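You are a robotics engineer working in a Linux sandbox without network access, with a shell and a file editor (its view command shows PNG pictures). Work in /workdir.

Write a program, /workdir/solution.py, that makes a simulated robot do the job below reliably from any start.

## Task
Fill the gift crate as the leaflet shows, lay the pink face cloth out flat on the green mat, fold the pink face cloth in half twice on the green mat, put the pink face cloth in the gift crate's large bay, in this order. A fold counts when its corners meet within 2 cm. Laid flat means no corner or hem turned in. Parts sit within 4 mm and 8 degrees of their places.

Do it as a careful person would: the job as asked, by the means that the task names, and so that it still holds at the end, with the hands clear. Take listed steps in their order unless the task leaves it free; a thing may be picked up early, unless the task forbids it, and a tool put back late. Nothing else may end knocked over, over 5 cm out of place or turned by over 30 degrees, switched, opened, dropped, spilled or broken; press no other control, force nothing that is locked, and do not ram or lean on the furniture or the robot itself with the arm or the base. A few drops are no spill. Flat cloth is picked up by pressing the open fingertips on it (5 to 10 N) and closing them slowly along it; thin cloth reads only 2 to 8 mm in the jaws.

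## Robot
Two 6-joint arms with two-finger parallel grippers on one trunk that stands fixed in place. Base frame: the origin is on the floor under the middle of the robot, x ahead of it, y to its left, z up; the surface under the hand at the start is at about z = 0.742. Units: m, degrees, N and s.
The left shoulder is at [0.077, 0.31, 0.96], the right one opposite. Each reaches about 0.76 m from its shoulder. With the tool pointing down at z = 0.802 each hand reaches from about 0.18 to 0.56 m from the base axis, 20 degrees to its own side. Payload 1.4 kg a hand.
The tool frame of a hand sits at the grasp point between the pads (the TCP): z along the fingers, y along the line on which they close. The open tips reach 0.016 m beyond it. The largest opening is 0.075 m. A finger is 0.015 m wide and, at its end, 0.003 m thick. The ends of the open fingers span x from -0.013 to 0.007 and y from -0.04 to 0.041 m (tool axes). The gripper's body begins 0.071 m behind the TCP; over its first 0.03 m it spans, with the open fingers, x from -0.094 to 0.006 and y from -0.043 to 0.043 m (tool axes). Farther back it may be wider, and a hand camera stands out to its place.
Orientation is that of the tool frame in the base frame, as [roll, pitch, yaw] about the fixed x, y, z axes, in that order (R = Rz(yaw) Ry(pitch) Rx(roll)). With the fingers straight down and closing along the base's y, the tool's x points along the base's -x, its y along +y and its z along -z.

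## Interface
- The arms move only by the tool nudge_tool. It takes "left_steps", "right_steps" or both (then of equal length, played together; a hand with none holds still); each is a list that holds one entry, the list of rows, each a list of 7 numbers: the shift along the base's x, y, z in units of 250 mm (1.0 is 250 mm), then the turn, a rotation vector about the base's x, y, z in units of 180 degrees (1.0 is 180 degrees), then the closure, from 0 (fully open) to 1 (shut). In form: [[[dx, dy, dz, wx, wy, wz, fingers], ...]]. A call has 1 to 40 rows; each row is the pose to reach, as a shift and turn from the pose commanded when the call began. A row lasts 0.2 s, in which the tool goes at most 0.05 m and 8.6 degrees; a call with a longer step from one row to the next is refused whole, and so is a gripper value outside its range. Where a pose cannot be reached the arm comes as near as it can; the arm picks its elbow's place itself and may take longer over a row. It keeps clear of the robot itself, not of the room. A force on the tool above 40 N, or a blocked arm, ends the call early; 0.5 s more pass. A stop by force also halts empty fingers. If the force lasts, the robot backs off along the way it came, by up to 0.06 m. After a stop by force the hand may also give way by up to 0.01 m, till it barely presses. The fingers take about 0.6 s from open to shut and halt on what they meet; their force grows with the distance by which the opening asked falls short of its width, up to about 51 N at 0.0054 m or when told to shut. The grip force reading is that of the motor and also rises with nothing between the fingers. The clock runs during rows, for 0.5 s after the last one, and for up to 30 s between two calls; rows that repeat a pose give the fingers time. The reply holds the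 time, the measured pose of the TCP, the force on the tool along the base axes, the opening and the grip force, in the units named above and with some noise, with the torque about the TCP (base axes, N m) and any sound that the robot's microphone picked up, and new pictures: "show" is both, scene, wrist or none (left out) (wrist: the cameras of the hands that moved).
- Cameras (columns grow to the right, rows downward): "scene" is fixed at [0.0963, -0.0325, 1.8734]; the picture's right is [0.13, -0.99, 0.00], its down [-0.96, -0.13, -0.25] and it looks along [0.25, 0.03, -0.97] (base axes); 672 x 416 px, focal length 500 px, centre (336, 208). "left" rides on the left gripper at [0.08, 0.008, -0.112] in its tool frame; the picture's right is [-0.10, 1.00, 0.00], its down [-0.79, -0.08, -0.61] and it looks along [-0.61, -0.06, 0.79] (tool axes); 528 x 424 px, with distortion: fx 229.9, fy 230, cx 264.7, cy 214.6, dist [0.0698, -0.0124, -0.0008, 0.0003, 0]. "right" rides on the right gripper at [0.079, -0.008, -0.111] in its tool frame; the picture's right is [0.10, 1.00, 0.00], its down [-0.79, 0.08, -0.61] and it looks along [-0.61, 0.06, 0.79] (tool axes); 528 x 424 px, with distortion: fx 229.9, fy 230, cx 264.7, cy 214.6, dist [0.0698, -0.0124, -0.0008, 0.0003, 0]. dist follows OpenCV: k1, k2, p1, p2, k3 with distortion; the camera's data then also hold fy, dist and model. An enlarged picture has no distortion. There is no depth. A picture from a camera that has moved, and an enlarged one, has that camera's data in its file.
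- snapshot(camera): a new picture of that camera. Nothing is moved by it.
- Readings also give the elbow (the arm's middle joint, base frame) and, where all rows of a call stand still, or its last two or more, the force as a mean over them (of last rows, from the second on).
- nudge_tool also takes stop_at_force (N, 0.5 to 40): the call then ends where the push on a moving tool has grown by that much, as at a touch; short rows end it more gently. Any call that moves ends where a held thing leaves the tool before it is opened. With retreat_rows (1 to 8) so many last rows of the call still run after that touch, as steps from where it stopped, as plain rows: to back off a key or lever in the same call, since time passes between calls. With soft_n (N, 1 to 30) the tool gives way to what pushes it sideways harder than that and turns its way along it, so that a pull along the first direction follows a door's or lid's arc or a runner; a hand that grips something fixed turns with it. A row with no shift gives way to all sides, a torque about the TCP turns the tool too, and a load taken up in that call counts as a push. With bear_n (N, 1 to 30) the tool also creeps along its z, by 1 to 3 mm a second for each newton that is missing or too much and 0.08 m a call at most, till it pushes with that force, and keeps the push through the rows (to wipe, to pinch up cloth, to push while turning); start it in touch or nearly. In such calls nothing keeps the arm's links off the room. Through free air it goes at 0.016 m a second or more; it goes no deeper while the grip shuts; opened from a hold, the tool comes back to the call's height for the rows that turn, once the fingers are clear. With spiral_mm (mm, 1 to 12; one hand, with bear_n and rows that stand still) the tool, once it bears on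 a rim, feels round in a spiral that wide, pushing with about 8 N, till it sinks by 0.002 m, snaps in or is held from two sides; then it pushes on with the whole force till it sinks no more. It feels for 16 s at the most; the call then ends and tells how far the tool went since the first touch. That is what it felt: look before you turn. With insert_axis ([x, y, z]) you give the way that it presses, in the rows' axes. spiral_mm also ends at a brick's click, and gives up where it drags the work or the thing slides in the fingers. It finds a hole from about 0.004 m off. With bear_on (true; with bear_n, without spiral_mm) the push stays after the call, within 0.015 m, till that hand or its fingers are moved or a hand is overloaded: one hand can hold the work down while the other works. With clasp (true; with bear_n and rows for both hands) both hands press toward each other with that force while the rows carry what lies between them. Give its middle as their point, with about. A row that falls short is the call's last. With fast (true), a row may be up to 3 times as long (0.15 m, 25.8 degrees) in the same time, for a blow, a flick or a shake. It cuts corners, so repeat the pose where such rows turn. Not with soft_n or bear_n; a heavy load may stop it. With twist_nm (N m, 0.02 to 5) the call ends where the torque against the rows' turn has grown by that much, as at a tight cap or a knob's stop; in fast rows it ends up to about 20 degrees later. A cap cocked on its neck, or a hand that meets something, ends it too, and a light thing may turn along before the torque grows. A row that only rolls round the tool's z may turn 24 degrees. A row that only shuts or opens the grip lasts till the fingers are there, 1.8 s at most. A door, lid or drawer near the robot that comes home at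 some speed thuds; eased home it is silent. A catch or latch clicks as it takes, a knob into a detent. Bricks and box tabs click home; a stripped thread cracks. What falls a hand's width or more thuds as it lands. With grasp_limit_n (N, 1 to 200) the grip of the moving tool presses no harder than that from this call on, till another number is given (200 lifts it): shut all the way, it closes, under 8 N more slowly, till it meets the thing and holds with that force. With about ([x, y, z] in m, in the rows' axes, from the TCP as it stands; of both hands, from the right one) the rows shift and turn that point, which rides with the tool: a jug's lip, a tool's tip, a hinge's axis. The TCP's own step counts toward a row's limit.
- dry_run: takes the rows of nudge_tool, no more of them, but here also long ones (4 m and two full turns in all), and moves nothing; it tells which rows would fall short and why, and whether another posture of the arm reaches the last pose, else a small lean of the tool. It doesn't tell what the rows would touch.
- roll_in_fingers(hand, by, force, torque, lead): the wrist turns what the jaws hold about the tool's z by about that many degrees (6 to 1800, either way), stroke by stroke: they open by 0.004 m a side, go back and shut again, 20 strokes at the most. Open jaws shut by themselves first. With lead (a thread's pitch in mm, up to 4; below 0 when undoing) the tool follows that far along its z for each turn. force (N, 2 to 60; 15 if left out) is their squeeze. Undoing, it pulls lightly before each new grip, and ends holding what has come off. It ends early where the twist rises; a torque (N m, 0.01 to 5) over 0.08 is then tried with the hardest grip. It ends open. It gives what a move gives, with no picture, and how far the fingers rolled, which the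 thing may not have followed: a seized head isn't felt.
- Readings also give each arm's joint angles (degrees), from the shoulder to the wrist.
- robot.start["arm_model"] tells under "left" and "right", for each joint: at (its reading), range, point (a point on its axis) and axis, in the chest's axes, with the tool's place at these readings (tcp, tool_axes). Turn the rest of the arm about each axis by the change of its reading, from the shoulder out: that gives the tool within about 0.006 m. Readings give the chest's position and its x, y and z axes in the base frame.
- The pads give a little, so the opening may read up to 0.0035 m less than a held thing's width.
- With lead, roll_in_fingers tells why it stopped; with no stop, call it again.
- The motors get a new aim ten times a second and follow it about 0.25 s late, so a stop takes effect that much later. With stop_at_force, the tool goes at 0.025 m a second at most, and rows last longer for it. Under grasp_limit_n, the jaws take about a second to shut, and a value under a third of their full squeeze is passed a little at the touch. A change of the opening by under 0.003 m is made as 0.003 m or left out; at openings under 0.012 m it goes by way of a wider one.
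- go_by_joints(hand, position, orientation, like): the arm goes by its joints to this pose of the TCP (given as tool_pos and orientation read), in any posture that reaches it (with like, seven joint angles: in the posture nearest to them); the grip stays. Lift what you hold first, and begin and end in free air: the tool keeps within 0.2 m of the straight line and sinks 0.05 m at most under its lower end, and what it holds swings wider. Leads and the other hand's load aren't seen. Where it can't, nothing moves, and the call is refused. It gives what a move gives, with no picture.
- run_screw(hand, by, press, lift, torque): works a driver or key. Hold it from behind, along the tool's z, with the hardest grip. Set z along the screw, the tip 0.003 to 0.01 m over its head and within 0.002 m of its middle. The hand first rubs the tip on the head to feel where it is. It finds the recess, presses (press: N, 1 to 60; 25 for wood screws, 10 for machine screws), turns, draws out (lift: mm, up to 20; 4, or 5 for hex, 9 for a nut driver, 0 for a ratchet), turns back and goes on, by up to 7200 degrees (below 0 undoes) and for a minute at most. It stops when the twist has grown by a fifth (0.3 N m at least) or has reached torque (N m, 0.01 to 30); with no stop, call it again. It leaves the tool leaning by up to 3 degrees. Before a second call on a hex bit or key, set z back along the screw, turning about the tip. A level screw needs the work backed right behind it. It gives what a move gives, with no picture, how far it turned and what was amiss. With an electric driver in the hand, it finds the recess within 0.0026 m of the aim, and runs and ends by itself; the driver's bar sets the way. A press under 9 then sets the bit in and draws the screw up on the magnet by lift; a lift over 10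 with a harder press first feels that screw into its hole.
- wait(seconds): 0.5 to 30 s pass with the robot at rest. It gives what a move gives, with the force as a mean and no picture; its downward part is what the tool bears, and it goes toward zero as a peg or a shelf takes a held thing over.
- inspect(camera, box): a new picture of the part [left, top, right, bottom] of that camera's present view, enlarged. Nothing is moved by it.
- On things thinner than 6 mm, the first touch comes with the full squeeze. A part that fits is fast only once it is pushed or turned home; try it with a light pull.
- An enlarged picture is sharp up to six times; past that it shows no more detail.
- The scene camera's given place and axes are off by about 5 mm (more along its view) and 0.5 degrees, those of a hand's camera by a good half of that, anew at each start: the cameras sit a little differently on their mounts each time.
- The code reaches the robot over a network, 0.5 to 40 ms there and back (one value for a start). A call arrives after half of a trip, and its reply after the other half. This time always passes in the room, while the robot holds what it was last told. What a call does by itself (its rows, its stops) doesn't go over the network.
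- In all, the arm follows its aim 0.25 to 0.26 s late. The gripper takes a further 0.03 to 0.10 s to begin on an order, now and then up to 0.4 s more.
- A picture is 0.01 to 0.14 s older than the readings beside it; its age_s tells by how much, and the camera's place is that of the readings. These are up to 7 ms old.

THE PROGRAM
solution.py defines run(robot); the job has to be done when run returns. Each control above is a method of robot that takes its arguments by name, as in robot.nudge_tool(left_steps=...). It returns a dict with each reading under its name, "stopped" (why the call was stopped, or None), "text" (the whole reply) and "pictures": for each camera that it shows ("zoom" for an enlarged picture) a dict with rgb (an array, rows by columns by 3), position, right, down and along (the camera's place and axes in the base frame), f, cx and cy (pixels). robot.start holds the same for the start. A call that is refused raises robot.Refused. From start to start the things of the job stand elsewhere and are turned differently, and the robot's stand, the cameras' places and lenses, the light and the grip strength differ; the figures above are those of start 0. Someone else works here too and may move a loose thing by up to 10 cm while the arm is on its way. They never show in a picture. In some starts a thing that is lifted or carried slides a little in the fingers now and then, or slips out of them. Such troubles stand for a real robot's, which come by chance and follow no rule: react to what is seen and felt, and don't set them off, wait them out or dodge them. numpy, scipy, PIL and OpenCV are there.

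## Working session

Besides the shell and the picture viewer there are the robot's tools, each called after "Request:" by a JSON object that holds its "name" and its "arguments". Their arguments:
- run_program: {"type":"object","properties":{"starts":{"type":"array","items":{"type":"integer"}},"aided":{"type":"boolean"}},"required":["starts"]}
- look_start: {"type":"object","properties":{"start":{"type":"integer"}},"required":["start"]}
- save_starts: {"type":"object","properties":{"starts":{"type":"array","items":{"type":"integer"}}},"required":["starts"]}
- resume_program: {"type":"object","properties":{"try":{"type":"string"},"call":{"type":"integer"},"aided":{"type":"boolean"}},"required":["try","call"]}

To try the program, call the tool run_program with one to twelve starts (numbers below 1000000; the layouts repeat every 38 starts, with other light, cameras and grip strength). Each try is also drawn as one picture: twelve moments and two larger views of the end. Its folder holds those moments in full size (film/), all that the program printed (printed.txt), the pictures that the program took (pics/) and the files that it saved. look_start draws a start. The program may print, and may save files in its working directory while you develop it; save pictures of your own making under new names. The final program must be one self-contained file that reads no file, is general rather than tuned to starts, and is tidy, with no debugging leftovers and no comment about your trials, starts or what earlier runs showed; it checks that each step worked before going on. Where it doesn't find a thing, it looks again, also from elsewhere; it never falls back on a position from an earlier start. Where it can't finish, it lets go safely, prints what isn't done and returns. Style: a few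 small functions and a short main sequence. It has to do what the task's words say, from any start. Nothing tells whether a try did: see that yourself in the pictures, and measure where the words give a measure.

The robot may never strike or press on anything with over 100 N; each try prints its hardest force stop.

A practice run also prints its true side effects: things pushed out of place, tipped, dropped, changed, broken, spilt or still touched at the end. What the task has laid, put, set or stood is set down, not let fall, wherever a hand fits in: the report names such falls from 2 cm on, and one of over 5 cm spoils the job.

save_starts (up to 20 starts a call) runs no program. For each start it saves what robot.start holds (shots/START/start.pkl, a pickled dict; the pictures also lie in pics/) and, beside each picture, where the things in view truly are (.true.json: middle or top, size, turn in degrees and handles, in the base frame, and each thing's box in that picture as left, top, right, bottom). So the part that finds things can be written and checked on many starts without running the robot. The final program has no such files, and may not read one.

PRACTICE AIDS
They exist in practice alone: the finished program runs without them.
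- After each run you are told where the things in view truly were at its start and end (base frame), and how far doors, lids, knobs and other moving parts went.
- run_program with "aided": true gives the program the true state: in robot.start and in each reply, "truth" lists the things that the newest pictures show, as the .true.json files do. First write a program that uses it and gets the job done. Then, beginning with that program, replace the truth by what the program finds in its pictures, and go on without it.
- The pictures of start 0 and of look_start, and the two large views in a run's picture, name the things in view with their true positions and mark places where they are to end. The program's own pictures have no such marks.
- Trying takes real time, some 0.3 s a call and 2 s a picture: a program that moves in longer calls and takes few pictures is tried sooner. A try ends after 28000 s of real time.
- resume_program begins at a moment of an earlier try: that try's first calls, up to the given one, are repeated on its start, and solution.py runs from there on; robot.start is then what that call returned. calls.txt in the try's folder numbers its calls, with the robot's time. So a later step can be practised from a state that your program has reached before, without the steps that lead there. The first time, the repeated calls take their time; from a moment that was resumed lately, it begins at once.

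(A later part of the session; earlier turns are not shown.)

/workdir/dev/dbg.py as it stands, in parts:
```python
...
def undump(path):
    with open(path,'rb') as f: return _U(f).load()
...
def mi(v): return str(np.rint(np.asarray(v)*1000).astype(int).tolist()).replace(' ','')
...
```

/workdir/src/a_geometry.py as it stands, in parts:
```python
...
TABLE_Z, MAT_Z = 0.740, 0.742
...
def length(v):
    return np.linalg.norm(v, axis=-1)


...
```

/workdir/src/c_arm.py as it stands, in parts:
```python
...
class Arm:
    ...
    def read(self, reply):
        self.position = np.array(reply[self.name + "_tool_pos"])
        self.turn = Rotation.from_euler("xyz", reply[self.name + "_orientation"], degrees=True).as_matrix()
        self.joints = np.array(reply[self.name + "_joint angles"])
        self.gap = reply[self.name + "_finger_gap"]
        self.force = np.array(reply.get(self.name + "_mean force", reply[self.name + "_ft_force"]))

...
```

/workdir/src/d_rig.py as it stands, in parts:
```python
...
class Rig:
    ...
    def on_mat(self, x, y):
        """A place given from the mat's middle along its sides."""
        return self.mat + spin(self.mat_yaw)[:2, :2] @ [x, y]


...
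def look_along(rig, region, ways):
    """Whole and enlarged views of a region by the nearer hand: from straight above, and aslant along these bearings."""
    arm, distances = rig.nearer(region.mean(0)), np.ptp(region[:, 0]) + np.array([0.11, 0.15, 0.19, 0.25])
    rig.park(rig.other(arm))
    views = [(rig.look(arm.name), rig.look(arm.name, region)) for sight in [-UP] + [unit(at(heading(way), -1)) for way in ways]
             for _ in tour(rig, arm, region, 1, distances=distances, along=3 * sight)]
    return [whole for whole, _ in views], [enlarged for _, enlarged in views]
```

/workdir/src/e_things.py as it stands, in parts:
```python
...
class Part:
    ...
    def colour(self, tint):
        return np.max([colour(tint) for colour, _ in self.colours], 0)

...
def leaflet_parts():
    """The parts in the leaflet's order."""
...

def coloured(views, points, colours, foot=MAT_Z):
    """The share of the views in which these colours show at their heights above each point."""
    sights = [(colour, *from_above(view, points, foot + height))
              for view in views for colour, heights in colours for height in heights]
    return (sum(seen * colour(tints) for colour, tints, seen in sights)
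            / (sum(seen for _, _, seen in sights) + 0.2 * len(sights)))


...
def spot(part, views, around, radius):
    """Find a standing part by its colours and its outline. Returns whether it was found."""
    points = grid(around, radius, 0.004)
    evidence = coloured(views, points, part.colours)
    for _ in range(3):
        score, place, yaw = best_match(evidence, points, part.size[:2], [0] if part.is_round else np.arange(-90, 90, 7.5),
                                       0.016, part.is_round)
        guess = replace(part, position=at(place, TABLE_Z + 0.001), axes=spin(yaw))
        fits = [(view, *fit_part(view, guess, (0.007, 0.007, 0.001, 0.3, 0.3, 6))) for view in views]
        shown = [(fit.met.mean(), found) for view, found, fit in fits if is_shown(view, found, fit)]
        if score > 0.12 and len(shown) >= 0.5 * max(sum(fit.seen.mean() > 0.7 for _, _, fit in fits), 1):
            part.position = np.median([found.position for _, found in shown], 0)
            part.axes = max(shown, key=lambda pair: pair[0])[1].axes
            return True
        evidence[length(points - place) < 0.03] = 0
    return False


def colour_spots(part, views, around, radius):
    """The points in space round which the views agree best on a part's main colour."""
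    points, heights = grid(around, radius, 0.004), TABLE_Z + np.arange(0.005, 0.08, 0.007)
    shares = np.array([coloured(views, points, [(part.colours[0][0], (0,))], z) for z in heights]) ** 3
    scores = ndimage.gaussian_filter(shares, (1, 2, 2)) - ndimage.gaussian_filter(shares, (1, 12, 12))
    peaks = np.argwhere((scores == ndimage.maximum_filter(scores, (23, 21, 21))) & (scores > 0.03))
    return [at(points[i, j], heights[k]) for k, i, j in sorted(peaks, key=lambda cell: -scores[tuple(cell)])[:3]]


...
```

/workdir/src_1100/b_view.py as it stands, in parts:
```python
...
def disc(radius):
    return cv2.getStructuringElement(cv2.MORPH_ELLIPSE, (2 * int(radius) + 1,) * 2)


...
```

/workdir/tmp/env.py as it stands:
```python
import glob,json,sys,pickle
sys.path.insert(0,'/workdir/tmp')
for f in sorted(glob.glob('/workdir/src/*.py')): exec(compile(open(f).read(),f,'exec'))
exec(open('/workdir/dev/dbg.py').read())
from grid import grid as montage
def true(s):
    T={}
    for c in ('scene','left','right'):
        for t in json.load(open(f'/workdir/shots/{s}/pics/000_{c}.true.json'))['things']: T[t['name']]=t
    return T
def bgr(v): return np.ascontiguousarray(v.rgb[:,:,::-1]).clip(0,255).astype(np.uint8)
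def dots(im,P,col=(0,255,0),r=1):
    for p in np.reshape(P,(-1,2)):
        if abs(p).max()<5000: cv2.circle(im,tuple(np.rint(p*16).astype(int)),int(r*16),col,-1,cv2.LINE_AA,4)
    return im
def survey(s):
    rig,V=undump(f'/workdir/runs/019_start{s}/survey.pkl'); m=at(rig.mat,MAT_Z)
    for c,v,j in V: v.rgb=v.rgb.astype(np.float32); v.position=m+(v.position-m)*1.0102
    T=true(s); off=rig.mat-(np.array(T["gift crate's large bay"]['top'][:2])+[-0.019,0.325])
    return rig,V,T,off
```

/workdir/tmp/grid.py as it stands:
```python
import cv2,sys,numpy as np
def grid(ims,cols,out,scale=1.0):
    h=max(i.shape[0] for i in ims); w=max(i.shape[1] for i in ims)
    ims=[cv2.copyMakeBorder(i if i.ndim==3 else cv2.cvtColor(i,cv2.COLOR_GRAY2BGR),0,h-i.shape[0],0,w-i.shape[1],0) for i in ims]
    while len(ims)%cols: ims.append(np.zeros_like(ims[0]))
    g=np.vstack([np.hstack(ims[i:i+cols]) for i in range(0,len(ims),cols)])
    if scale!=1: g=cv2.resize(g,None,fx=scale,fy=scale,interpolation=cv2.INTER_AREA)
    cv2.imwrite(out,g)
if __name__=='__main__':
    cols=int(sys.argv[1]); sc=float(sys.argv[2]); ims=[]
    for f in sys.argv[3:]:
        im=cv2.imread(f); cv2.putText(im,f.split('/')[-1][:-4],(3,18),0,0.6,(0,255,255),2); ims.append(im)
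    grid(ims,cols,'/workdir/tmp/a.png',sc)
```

View /workdir/tmp/a.png

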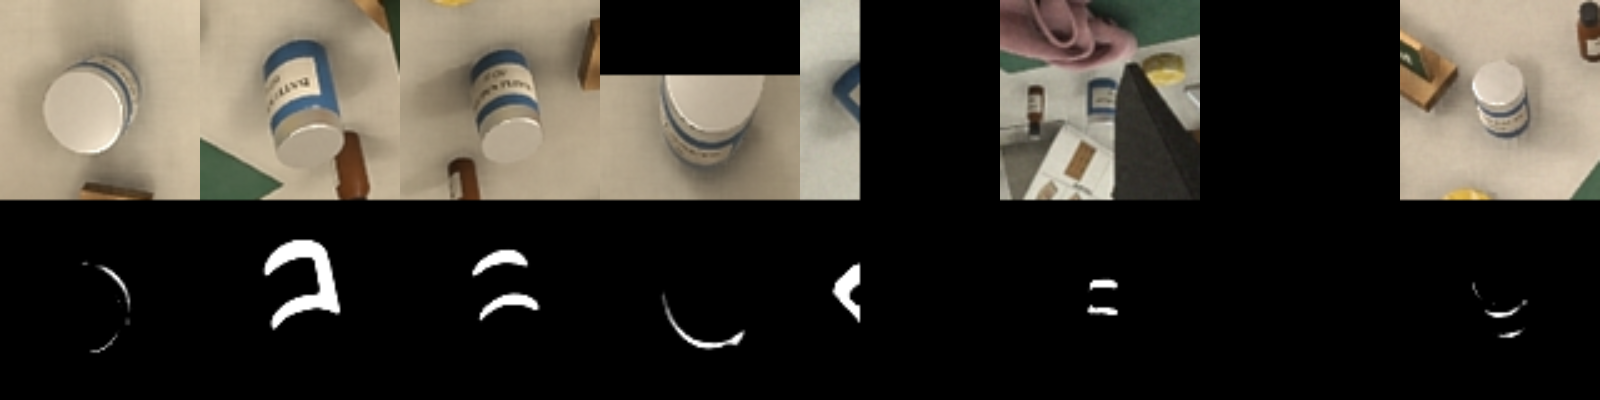

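```bash
cd /workdir && python3 - <<'E'
def sub(p,a,b):
    s=open(p).read(); assert s.count(a)==1,(p,a,s.count(a)); open(p,'w').write(s.replace(a,b))
p='src/e_things.py'
sub(p,'''def coloured(views, points, colours, foot=MAT_Z):
    """The share of the views in which these colours show at their heights above each point."""''','''def coloured(views, points, colours, foot=MAT_Z, reach=0):
    """The share of the views in which these colours show at their heights above each point, or so many cells from it."""''')
sub(p,'''    return (sum(seen * colour(tints) for colour, tints, seen in sights)''','''    return (sum(seen * cv2.dilate(np.float32(seen * colour(tints)), disc(reach)) for colour, tints, seen in sights)''')
sub(p,"if score > 0.12 and len(shown)","if score > 0.04 and len(shown)")
sub(p,'''[(part.colours[0][0], (0,))], z) for z in heights]) ** 3
    scores = ndimage.gaussian_filter(shares, (1, 2, 2)) - ndimage.gaussian_filter(shares, (1, 12, 12))
    peaks = np.argwhere((scores == ndimage.maximum_filter(scores, (23, 21, 21))) & (scores > 0.03))''','''[(part.colours[0][0], (0,))], z, 2) for z in heights]) ** 3
    scores = ndimage.gaussian_filter(shares, (1, 3, 3)) - ndimage.gaussian_filter(shares, (1, 16, 16))
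    peaks = np.argwhere((scores == ndimage.maximum_filter(scores, (23, 25, 25))) & (scores > 0.02))''')
sub('src/d_rig.py','''np.ptp(region[:, 0]) + np.array([0.11, 0.15, 0.19, 0.25])''','''min(np.ptp(region[:, 0]), 0.14) + np.array([0.11, 0.15, 0.19, 0.25])''')
E
cat > tmp/t12.py <<'E'
import os; os.environ['OMP_NUM_THREADS']='1'
exec(open('/workdir/tmp/env.py').read())
V=undump('tmp/s16.pkl'); jar=leaflet_parts()[3]; print([mi(p) for p in colour_spots(jar,V,np.array([.383,.075]),0.7)], spot(jar,V,np.array([.43,.12]),0.48), jar.position)
out=[]
for f in sorted(glob.glob('runs/04[01]_start*/f[0-9]*.pkl')):
    old,place,views,near,t,off=undump(f); part=[p for p in leaflet_parts() if p.name==old.name][0]
    for v in views: v.rgb=v.rgb.astype(np.float32)
    T=np.array(t['centre'])+np.r_[off,0]; S=colour_spots(part,views,T+[0.05,0.03,0],0.35)
    out.append(f"{f[14:-4]} {part.name[:5]} {[int(length(p-T)*1000) for p in S]}")
print('; '.join(out))
for s in (4,6,8,11,13,27,29,33):
    rig,V,T,off=survey(s); V=[v for c,v,j in V][-8:]; r=[]
    for part in leaflet_parts():
        ok=spot(part,V,rig.on_mat(0.05,0.05),0.48); t=np.array(T[part.name]['centre'][:2])+off
        r.append((int(length(part.position[:2]-t)*1000) if ok else None,[int(length(p[:2]-t)*1000) for p in colour_spots(part,V,rig.mat,0.7)]))
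    print(s,r)
E
time python3 tmp/t12.py
```

```text
['[463,363,745]', '[143,335,745]'] True [0.4722 0.369  0.741 ]
1/f046 salt  [30]; 1/f106 soap  [44, 228, 365]; 1/f195 soap  [41, 404, 453]; 1/f249 soap  [42, 453, 404]; 1/f264 soap  [42, 453, 404]; 1/f298 soap  [447, 513, 362]; 10/f046 salt  [32]; 10/f102 soap  [67, 308, 355]; 10/f188 round [8, 279, 181]; 10/f230 round [5, 198, 159]; 10/f275 round [32, 321, 381]; 12/f100 soap  [67, 416, 321]; 12/f190 round [8, 318, 212]; 12/f270 bath  [6, 283, 217]; 12/f315 bath  [500, 10, 422]; 13/f091 soap  [52, 379, 338]; 13/f192 round [32, 361, 435]; 13/f364 salt  [26, 322]; 17/f077 soap  [48, 417, 391]; 17/f166 round [5, 253, 406]; 17/f239 bath  [9, 351, 322]; 17/f254 bath  [9, 351, 322]; 17/f349 salt  [32]; 17/f365 salt  [32]; 17/f381 salt  [32]; 21/f093 soap  [64, 409, 435]; 21/f270 salt  [22, 283, 375]; 25/f046 salt  [30]; 25/f135 round [12, 265, 304]; 28/f077 soap  [42, 452, 403]; 28/f118 soap  [62, 480, 431]; 28/f213 round [51, 381, 404]; 28/f282 bath  [29, 143, 381]; 28/f448 salt  [22, 328]; 28/f490 salt  [15, 119, 284]; 3/f072 soap  [81, 116, 502]; 3/f113 soap  [30, 425, 108]; 3/f191 round [16, 337, 188]; 3/f231 round [24, 317, 225]; 3/f320 bath  [129, 10, 435]; 3/f424 salt  [24, 224, 287]; 32/f076 soap  [41, 430, 378]; 32/f166 round [5, 407, 411]; 32/f259 bath  [12, 321, 396]; 32/f346 salt  [23, 384, 310]; 33/f079 soap  [31, 405, 482]; 33/f161 round [19, 325, 243]; 33/f234 bath  [17, 270, 230]; 33/f352 salt  [30]; 33/f420 salt  [25, 326, 377]; 33/f486 salt  [17]; 35/f089 soap  [34, 471, 144]; 35/f165 round [13, 355, 309]; 35/f273 bath  [111, 159, 23]; 35/f378 salt  [14]; 0/f135 round [13, 262, 358]; 16/f065 soap  [31, 332, 490]; 16/f234 round [5, 359, 424]; 18/f131 round [14, 499, 410]; 18/f303 salt  [32, 128, 260]; 2/f124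 round [28, 403, 117]; 5/f307 salt  [28]; 6/f219 salt  [28]; 6/f271 salt  [29]; 6/f306 salt  [32, 309, 333]; 6/f342 salt  [32, 195, 226]; 6/f377 salt  [31, 173, 217]; 6/f411 salt  [31, 223, 172]; 7/f207 salt  [28]
4 [(0, [26, 339, 492]), (0, [6, 381, 290]), (1, [322, 2, 300]), (1, [607, 55, 569])]
6 [(0, [22, 268, 519]), (0, [2, 452, 342]), (0, [262, 4, 424]), (1, [14, 307, 341])]
8 [(1, [13, 108, 191]), (0, [2, 232, 405]), (0, [120, 1, 84]), (0, [8, 568, 504])]
11 [(1, [162, 30, 281]), (0, [7, 427, 504]), (0, [3, 138, 192]), (1, [12, 307, 308])]
13 [(1, [229, 27, 470]), (0, [3, 373, 302]), (0, [1, 209, 283]), (0, [7, 528, 610])]
27 [(0, [13, 926, 282]), (0, [10, 301, 430]), (1, [75, 900, 276]), (1, [7, 402])]
29 [(1, [24, 335, 441]), (0, [10, 214, 368]), (1, [335, 7, 243]), (None, [20])]
33 [(0, [447, 27, 448]), (0, [0, 417, 328]), (0, [3, 433, 350]), (1, [13, 460])]
real	1m12.846s
user	1m14.922s
sys	0m1.814s
```

```bash
cd /workdir && wc -l src/*.py dev/*.py && cat mk.sh
```

```text
   105 src/a_geometry.py
   223 src/b_view.py
   169 src/c_arm.py
   344 src/d_rig.py
   298 src/e_things.py
   128 src/f_bench.py
   447 src/g_parts.py
   152 src/h_cloth.py
   278 src/i_fold.py
    70 src/j_main.py
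    60 dev/base.py
    10 dev/c1.py
    14 dev/c2.py
    31 dev/c3.py
    19 dev/c4.py
    45 dev/cl.py
    24 dev/d1.py
   128 dev/dbg.py
    19 dev/e1.py
     3 dev/e10.py
    16 dev/e11.py
    12 dev/e12.py
    29 dev/e13.py
    16 dev/e14.py
    20 dev/e2.py
    13 dev/e3.py
    12 dev/e4.py
    10 dev/e5.py
    15 dev/e6.py
    21 dev/e7.py
    17 dev/e8.py
    17 dev/e9.py
     9 dev/full.py
    37 dev/kin.py
    23 dev/lab.py
     6 dev/p1.py
    10 dev/x1.py
    15 dev/x2.py
    15 dev/x3.py
    22 dev/x6.py
    14 dev/x7.py
  2916 total
#!/bin/bash
cd /workdir; cat src/*.py > solution.py; for f in "$@"; do cat dev/$f.py >> solution.py; done; python3 -m py_compile solution.py && python3 tmp/lint.py solution.py && echo built
```

```bash
cd /workdir && cat src/i_fold.py
```

```text
# ---------------------------------------------------------------- handling the cloth

@dataclass
class Pinch:
    """Where a hand sets its open fingers down. Given an outward way, only the finger on that side moves, and the
    hand rolls by up to scoop degrees to keep it on the mat."""
    goal: Goal
    outward: np.ndarray = field(default_factory=lambda: np.zeros(2))
    scoop: float = 0.0


def tips_of(rig, arm):
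    position, turn = rig.pose(arm)
    return position + TIP * turn[:, 2]


def tips_ease(bench, arm, goal):
    """The room (m) that a hand has at this goal, up to what is enough; a degree to a joint's limit counts as 1 mm."""
    rig = bench.rig
    if arm.slack(goal.position, goal.turn) < -12:
        return 0.001 * arm.slack(goal.position, goal.turn)
    read = rig.reading(arm, goal.position, goal.turn)
    points, radii = hand_points(goal.position, goal.turn, 0.05)
    off_crate = bench.crate.beyond(points)
    free = np.maximum(points[:, 2] - 0.812, 0.045 - np.minimum(rig.off_mat(points), off_crate))
    walls = np.maximum(abs(off_crate + CRATE_WALL / 2) - CRATE_WALL / 2, points[:, 2] - RIM_Z)
    room = np.min([free, walls, rig.off_leaflets(points) + 0.008] + [part.distance(points) for part in bench.seated], 0) - radii
    return min(room.min(), off_stand(*read, 0.05), 0.001 * arm.slack(*read), 0.006)


def best_goal(bench, arm, tips, yaw, lean, askew=30, roll=np.zeros(3)):
    """A goal for the fingertips with about this yaw, lean and roll, as reach and room allow, and a score for it."""
    best = (-1.0, None)
    ways = itertools.product(np.arange(-askew, askew + 1, 7.5), np.arange(-10, 46, 5), np.linspace(1, 0, 1 + int(10 * length(roll))))
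    for cost, turned, leaning, part in sorted((3e-5 * abs(t) + 6e-5 * abs(l - lean) + 0.003 * (1 - p), t, l, p) for t, l, p in ways):
        if 0.006 - cost <= best[0]:
            break
        turn = rot(part * roll) @ fingers_down(yaw + turned, leaning)
        goal = Goal(tips - TIP * turn[:, 2], turn)
        best = max(best, (tips_ease(bench, arm, goal) - cost, goal), key=lambda pair: pair[0])
    return best


def roll_of(turn):
    """By how many degrees the jaws are out of level."""
    return np.degrees(np.arcsin(abs(turn[2, 1])))


def dip(outward, scoop, gap=0.0):
    """The roll, of up to scoop degrees, that sets the outer fingertip lower than the inner one by four pressed layers."""
    return min(np.arcsin(0.011 / max(gap, 0.011)), np.radians(scoop)) * np.cross(UP, at(outward, 0))


def finger_rows(arm, outward, opening, count, scoop=0.0):
    """Rows that bring the fingers to an opening while the inner one stays where it is."""
    inner = np.sign(arm.turn[:2, 1] @ outward) * np.array([0, -0.5, 0])
    still, rows = arm.position + arm.turn @ (inner * arm.gap + TIP * UP), []
    for gap in np.linspace(arm.gap, opening, count):
        turn = rot(dip(outward, scoop, gap) - dip(outward, scoop, arm.gap)) @ arm.turn
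        rows.append((still - turn @ (inner * gap + TIP * UP), turn, gap))
    return in_steps({arm: rows}, 0.04, 0.14)[arm]


def pinch(rig, cloth, pinches, opening, layers=1, gaps=(0.0015, 0.011)):
    """Press the open fingertips on the cloth and shut them. Returns where each hand set down, or None unless all end
    between these gaps."""
    for arm in rig.arms:
        if arm not in pinches:
            rig.park(arm)
    goals = {arm: one.goal for arm, one in pinches.items()}
    for arm, goal in goals.items():
        rig.travel(arm, goal.position + 0.065 * UP, goal.turn, opening, floor=0.8)
    if cloth.has_moved(rig, [rig.look(arm.name) for arm in goals] + [rig.look("scene", at(cloth.outline, MAT_Z))]):
        note(rig, 'cloth has moved')
        return None
    rig.settle({arm: Goal(goal.position + (0.013 + LAYER * layers) * UP, goal.turn) for arm, goal in goals.items()}, 0.002,
               stop_at_force=15)
    for arm in goals:
        for force in (4, 7):
            if tips_of(rig, arm)[2] > MAT_Z + 0.006 + LAYER * layers:
                rig.shift(arm, (MAT_Z - 0.015 - tips_of(rig, arm)[2]) * UP, stop_at_force=force)
    brief(rig, ' touch', list(goals))
    places = {arm: tips_of(rig, arm)[:2] for arm in goals}
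    for _ in range(3):
        rows = {arm: finger_rows(arm, one.outward, 0, 11, one.scoop) for arm, one in pinches.items()}
        if not rig.play({arm: path[:1] * 2 + path for arm, path in rows.items()}, bear_n=7, insert_axis=[0, 0, -1]):
            break
    brief(rig, ' shut', list(goals))
    if all(arm.opening == 0 and gaps[0] < arm.gap < gaps[1] for arm in goals):
        return places
    release(rig, goals)
    return None


def draw(bench, paths):
    """Move the fingertips along paths of stops as best_goal takes them, by hand."""
    bench.rig.move({arm: [best_goal(bench, arm, *stop)[1] for stop in path] for arm, path in paths.items()}, 0.08)
    brief(bench.rig, ' draw', list(paths))


def release(rig, arms, opening=OPEN, ahead=np.zeros(2), brush=0.0):
    """Open the fingers so that only the one ahead moves, brush on that way over the cloth, and lift them."""
    note(rig, f'roll {[round(roll_of(rig.pose(arm)[1])) for arm in arms]}')
    rig.play({arm: finger_rows(arm, ahead, opening, 10, roll_of(rig.pose(arm)[1])) for arm in arms})
    film(rig, 'open')
    rig.through({arm: [(arm.position + at(brush * ahead, rise), arm.turn, opening) for rise in (0.006, 0.08)] for arm in arms}, 0.08)


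def folding_place(rig):
    """Where on the mat the open cloth is best reached: not too near the robot, and a little to one side."""
    wanted = np.array([0.395 - 0.25 * max(abs(rig.mat[1]) - 0.15, 0), 0.07 if rig.mat[1] > 0 else -0.07])
    return rig.on_mat(*np.clip((wanted - rig.mat) @ spin(rig.mat_yaw)[:2, :2], [-0.025, -0.02], [0.04, 0.045]))


def arms_apart(goals):
    """The room between the two arms with their hands at these goals."""
    bodies = []
    for arm, goal in goals.items():
        points, radii = hand_points(goal.position, goal.turn)
        elbow, wrist = (line[0] for line in arm.forward(arm.inverse(goal.position, goal.turn))[2][2:4])
        bodies.append((np.r_[points, np.linspace(elbow, wrist, 8)], np.r_[radii, [0.05] * 8]))
    (one, one_radii), (two, two_radii) = bodies
    return (length(one[:, None] - two) - one_radii[:, None] - two_radii).min()


def corner_grips(bench, cloth, inset):
    """Pinches of two corners that seem to share a side, the most promising first, each pair with the side it faces:
    1 away from the robot, -1 toward it."""
    found = []
    for left, right in itertools.permutations(cloth.bare_corners(), 2):
        across, yaw = length(left.place - right.place), wrap(bearing(left.place - right.place) - 90)
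        sides = (cloth.outline - left.place) @ heading(yaw)
        if 0.11 < across < CLOTH + 0.012 and abs(yaw) < 100:
            eases, goals = zip(*(best_goal(bench, arm, at(corner.place + inset * corner.inward, MAT_Z + 0.003), yaw, 20, 45)
                                 for arm, corner in zip(bench.rig.arms, (left, right))))
            goals = dict(zip(bench.rig.arms, goals))
            ease, facing = min(*eases, arms_apart(goals) - 0.03), 1 if sides.mean() < 0 else -1
            score = 2 * (left.score + right.score) + 4 * across - 3 * min(sides.max(), -sides.min()) + 30 * ease - abs(yaw) / 400
            if ease > -0.012:
                found.append((score + 0.1 * facing, facing, {arm: Pinch(goal) for arm, goal in goals.items()}))
    note(bench.rig, 'grips ' + str([(round(float(s), 2), f) for s, f, _ in sorted(found, key=lambda pair: -pair[0])[:4]]))
    return [grip[1:] for grip in sorted(found, key=lambda grip: -grip[0])]


def shake_out(bench, cloth, misses):
    """Lift the tangled or badly folded cloth by one sheet near a corner till it hangs, and draw it out over the mat."""
    rig, frame = bench.rig, cloth.frame(bench.rig.mat_yaw)
    place = frame[0] + (0.042 + 0.006 * (misses % 3)) * unit(cloth.middle - frame[0])
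    ways = [(*best_goal(bench, arm, at(place, MAT_Z + 0.008), rig.mat_yaw, 10, 60), arm) for arm in rig.arms]
    _, goal, arm = max(ways, key=lambda way: way[0] - 0.01 * way[2].distance(place))
    if not pinch(rig, cloth, {arm: Pinch(goal)}, 0.04, 2, (0.0015, 0.005 + 0.0007 * misses)):
        return None
    middle, start = folding_place(rig), tips_of(rig, arm)
    way = heading(rig.mat_yaw + 50 * arm.side)
    stops = [start + 0.1 * UP, at(start, 1.12), at(middle - 0.13 * way, 1.11), at(middle - 0.1 * way, 0.99),
             at(middle + 0.03 * way, 0.85), at(middle + 0.13 * way, 0.768)]
    for leg in (stops[:3], stops[3:]):
        draw(bench, {arm: [(tips, rig.mat_yaw, 20) for tips in leg]})
        film(rig, 'shake')
    release(rig, [arm])
    return rectangle((0.3, 0.3), middle)


def spread(bench, cloth, misses):
    """Lift the cloth by two corners, and lay it down again with these ahead. Each earlier miss alters the pinch."""
    rig, size = bench.rig, (0.8, 1.0)[misses % 2]
    grips = corner_grips(bench, cloth, 0.032 * size)[misses // 2:]
    if not grips:
        return shake_out(bench, cloth, misses)
    facing, pinches = grips[0]
    if not pinch(rig, cloth, pinches, 0.05 * size):
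        return None
    apart = min(length(tips_of(rig, rig.left) - tips_of(rig, rig.right)) + 0.04, CLOTH - 0.065 * size)
    middle, axes = folding_place(rig), spin(rig.mat_yaw)[:2, :2]
    rig.through({arm: [(arm.position + 0.08 * UP, arm.turn, 0)] for arm in rig.arms}, 0.1)
    for stops in ([(0.02, 1.0), (-0.16, 1.01)], [(-0.115, 0.955), (-0.035, 0.87), (0.045, 0.785), (0.065, 0.768), (0.095, 0.766)]):
        draw(bench, {arm: [(at(middle + axes @ [facing * x, arm.side * apart / 2], z), rig.mat_yaw, 10 + 15 * facing)
                           for x, z in stops] for arm in rig.arms})
    release(rig, rig.arms)
    return rectangle((CLOTH + 0.02, CLOTH + 0.02), middle, rig.mat_yaw)


def edge_pinch(bench, arm, edge, outward, depth, opening, yaw, lean, scoop=0.0):
    """A pinch with one finger at this depth from an edge, and the other pushing the edge toward it from outside."""
    tips = at(edge + (opening / 2 - depth) * outward, MAT_Z + 0.003)
    goal = best_goal(bench, arm, tips, yaw, lean, 15, dip(outward, scoop, opening))[1]
    across = unit(goal.turn[:2, 1]) * np.sign(goal.turn[:2, 1] @ outward)
    goal.position[:2] += opening / 2 * (across - outward)
    return Pinch(goal, across, scoop)


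def turn_over(bench, cloth, pinches, opening, layers, start, end, watched, allowance):
    """Pinch an edge and lay it over so that the point start comes onto end. Each hand watches a corner that stays."""
    rig, back = bench.rig, unit(start - end)
    places = pinch(rig, cloth, pinches, opening, layers)
    if not places:
        return False
    firsts, lasts = {arm: tips_of(rig, arm)[:2] for arm in pinches}, {}
    for arm, one in pinches.items():
        held = places[arm] - opening / 2 * one.outward - start
        lasts[arm] = end + held + (allowance - 2 * held @ back) * back
    low = 0.012 + 0.01 * layers
    for leg in ([(0.04, 0.03, 0), (0.2, 0.07, 0), (0.5, 0.09, 0), (0.72, 0.068, 15)], [(0.9, low + 0.012, 35), (1.0, low, 40)]):
        draw(bench, {arm: [(at(firsts[arm] + share * (lasts[arm] - firsts[arm]), MAT_Z + height),
                            bearing(np.cross(at(back, 0), UP) * np.sign(np.cross(at(back, 0), UP) @ -one.goal.turn[:, 0])), 15,
                            15 * (layers == 1), dip(-back, roll)) for share, height, roll in leg] for arm, one in pinches.items()})
        for arm in pinches if leg[0][0] < 0.5 else []:
            slid = watched[arm].slide(rig.look(arm.name))
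            note_slide(rig, arm, watched[arm], slid)
            lasts[arm] += slid
    film(rig, f'fold{layers}')
    release(rig, pinches, 0.05, -back, 0.03)
    return True


def fold_toward_robot(bench, cloth, _misses):
    """Fold the open cloth's far corners onto its near ones, with both hands."""
    rig, corners = bench.rig, cloth.frame(bench.rig.mat_yaw)
    far, near = corners[[1, 2]].mean(0), corners[[0, 3]].mean(0)
    yaw = bearing(far - near)
    pinches = {arm: edge_pinch(bench, arm, corner + 0.014 * heading(yaw - 90 * arm.side), heading(yaw + 15 * arm.side),
                               0.032, 0.04, yaw - 75 * arm.side, 20) for arm, corner in zip(rig.arms, corners[[2, 1]])}
    watched = {arm: Stack(at(corners[[i]], MAT_Z + 0.003), yaw + 135 * arm.side) for arm, i in zip(rig.arms, (3, 0))}
    if not turn_over(bench, cloth, pinches, 0.04, 1, far, near + 0.008 * heading(yaw - 90), watched, -0.006):
        return None
    return (corners + corners[[0, 0, 3, 3]]) / 2


def fold_to_the_right(bench, cloth, _misses):
    """Fold the halved cloth's left pair of corners onto its right one, with the hand that reaches both better."""
    (right, left), corners = cloth.stacks, cloth.frame(bench.rig.mat_yaw)
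    outward = unit(left.corners[0, :2] - right.corners[0, :2])
    yaw = bearing(outward) - 90
    edge = left.corners[0, :2] + 0.045 * heading(yaw)
    arm = min(bench.rig.arms, key=lambda arm: max(arm.distance(edge), arm.distance(edge - 0.22 * outward)))
    one = edge_pinch(bench, arm, edge, outward, 0.039, 0.046, yaw, 10, 4)
    if not turn_over(bench, cloth, {arm: one}, 0.046, 2, left.middle, right.middle, {arm: right}, -0.003):
        return None
    return (corners + corners[[0, 1, 1, 0]]) / 2


def put_in_bay(bench, cloth, _misses):
    """Take the folded cloth by its open edge, and lay it in the crate's large bay."""
    rig, arm, crate, corners = bench.rig, bench.rig.right, bench.crate, cloth.frame(bench.rig.mat_yaw)
    outward, ahead = unit(corners[:2].mean(0) - corners[2:].mean(0)), -crate.axes[:2, 1]
    yaw, last_yaw = bearing(outward) + 90, bearing(ahead) + 90
    aside = tune('aside', -0.03, -0.02)
    edge = corners[:2].mean(0) + aside * heading(yaw)
    way = [crate.place(at(BAY + [aside, y], z))
           for y, z in [(0.03, 0.89 - aside), (0.03, 0.84), (0.018, 0.8), (-0.003, 0.772), (-0.012, 0.759)]]
    scoop = min(roll_of(best_goal(bench, arm, tips, turned, 5, 0, dip(side, 30))[1].turn)
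                for tips, turned, side in ((at(edge - 0.045 * outward, MAT_Z + 0.011), yaw, outward), (way[-1], last_yaw, ahead)))
    note(rig, f'scoop {scoop:.0f}')
    if not pinch(rig, cloth, {arm: edge_pinch(bench, arm, edge, outward, 0.05, 0.06, yaw, 5, scoop)}, 0.06, 4, (0.0095, 0.02)):
        return None
    start = tips_of(rig, arm)
    lift = [start + 0.04 * UP, start + at(-0.04 * outward, 0.12), at([way[0][0], start[1]], way[0][2])]
    draw(bench, {arm: [(tips, yaw, 5, 0, dip(outward, scoop)) for tips in lift]})
    film(rig, 'hang')
    for leg in (way[:2], way[2:]):
        rig.look(arm.name)
        draw(bench, {arm: [(tips, last_yaw, 5, 0, dip(ahead, scoop)) for tips in leg]})
    film(rig, 'bay')
    release(rig, [arm], 0.055, ahead)
    return rectangle((CLOTH / 2, CLOTH / 2), crate.place(at(BAY, 0))[:2], last_yaw)


def fold_error(rig, cloth, layers):
    """How far apart the corners of the folded cloth are that should meet. They are kept in cloth.stacks."""
    corners = cloth.frame(rig.mat_yaw)
    sides = length(corners - np.roll(corners, 1, 0))
    if abs(sides - CLOTH / np.array([layers / 2, 2] * 2)).max() > 0.03:
        return CLOTH
    yaw = bearing(corners[3] - corners[0]) - 90
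    cloth.stacks = [see_stack(rig, corners[i], yaw + turn, layers) for i, turn in ((0, -135), (3, 135))[:4 // layers]]
    return max(stack.spread for stack in cloth.stacks)
```

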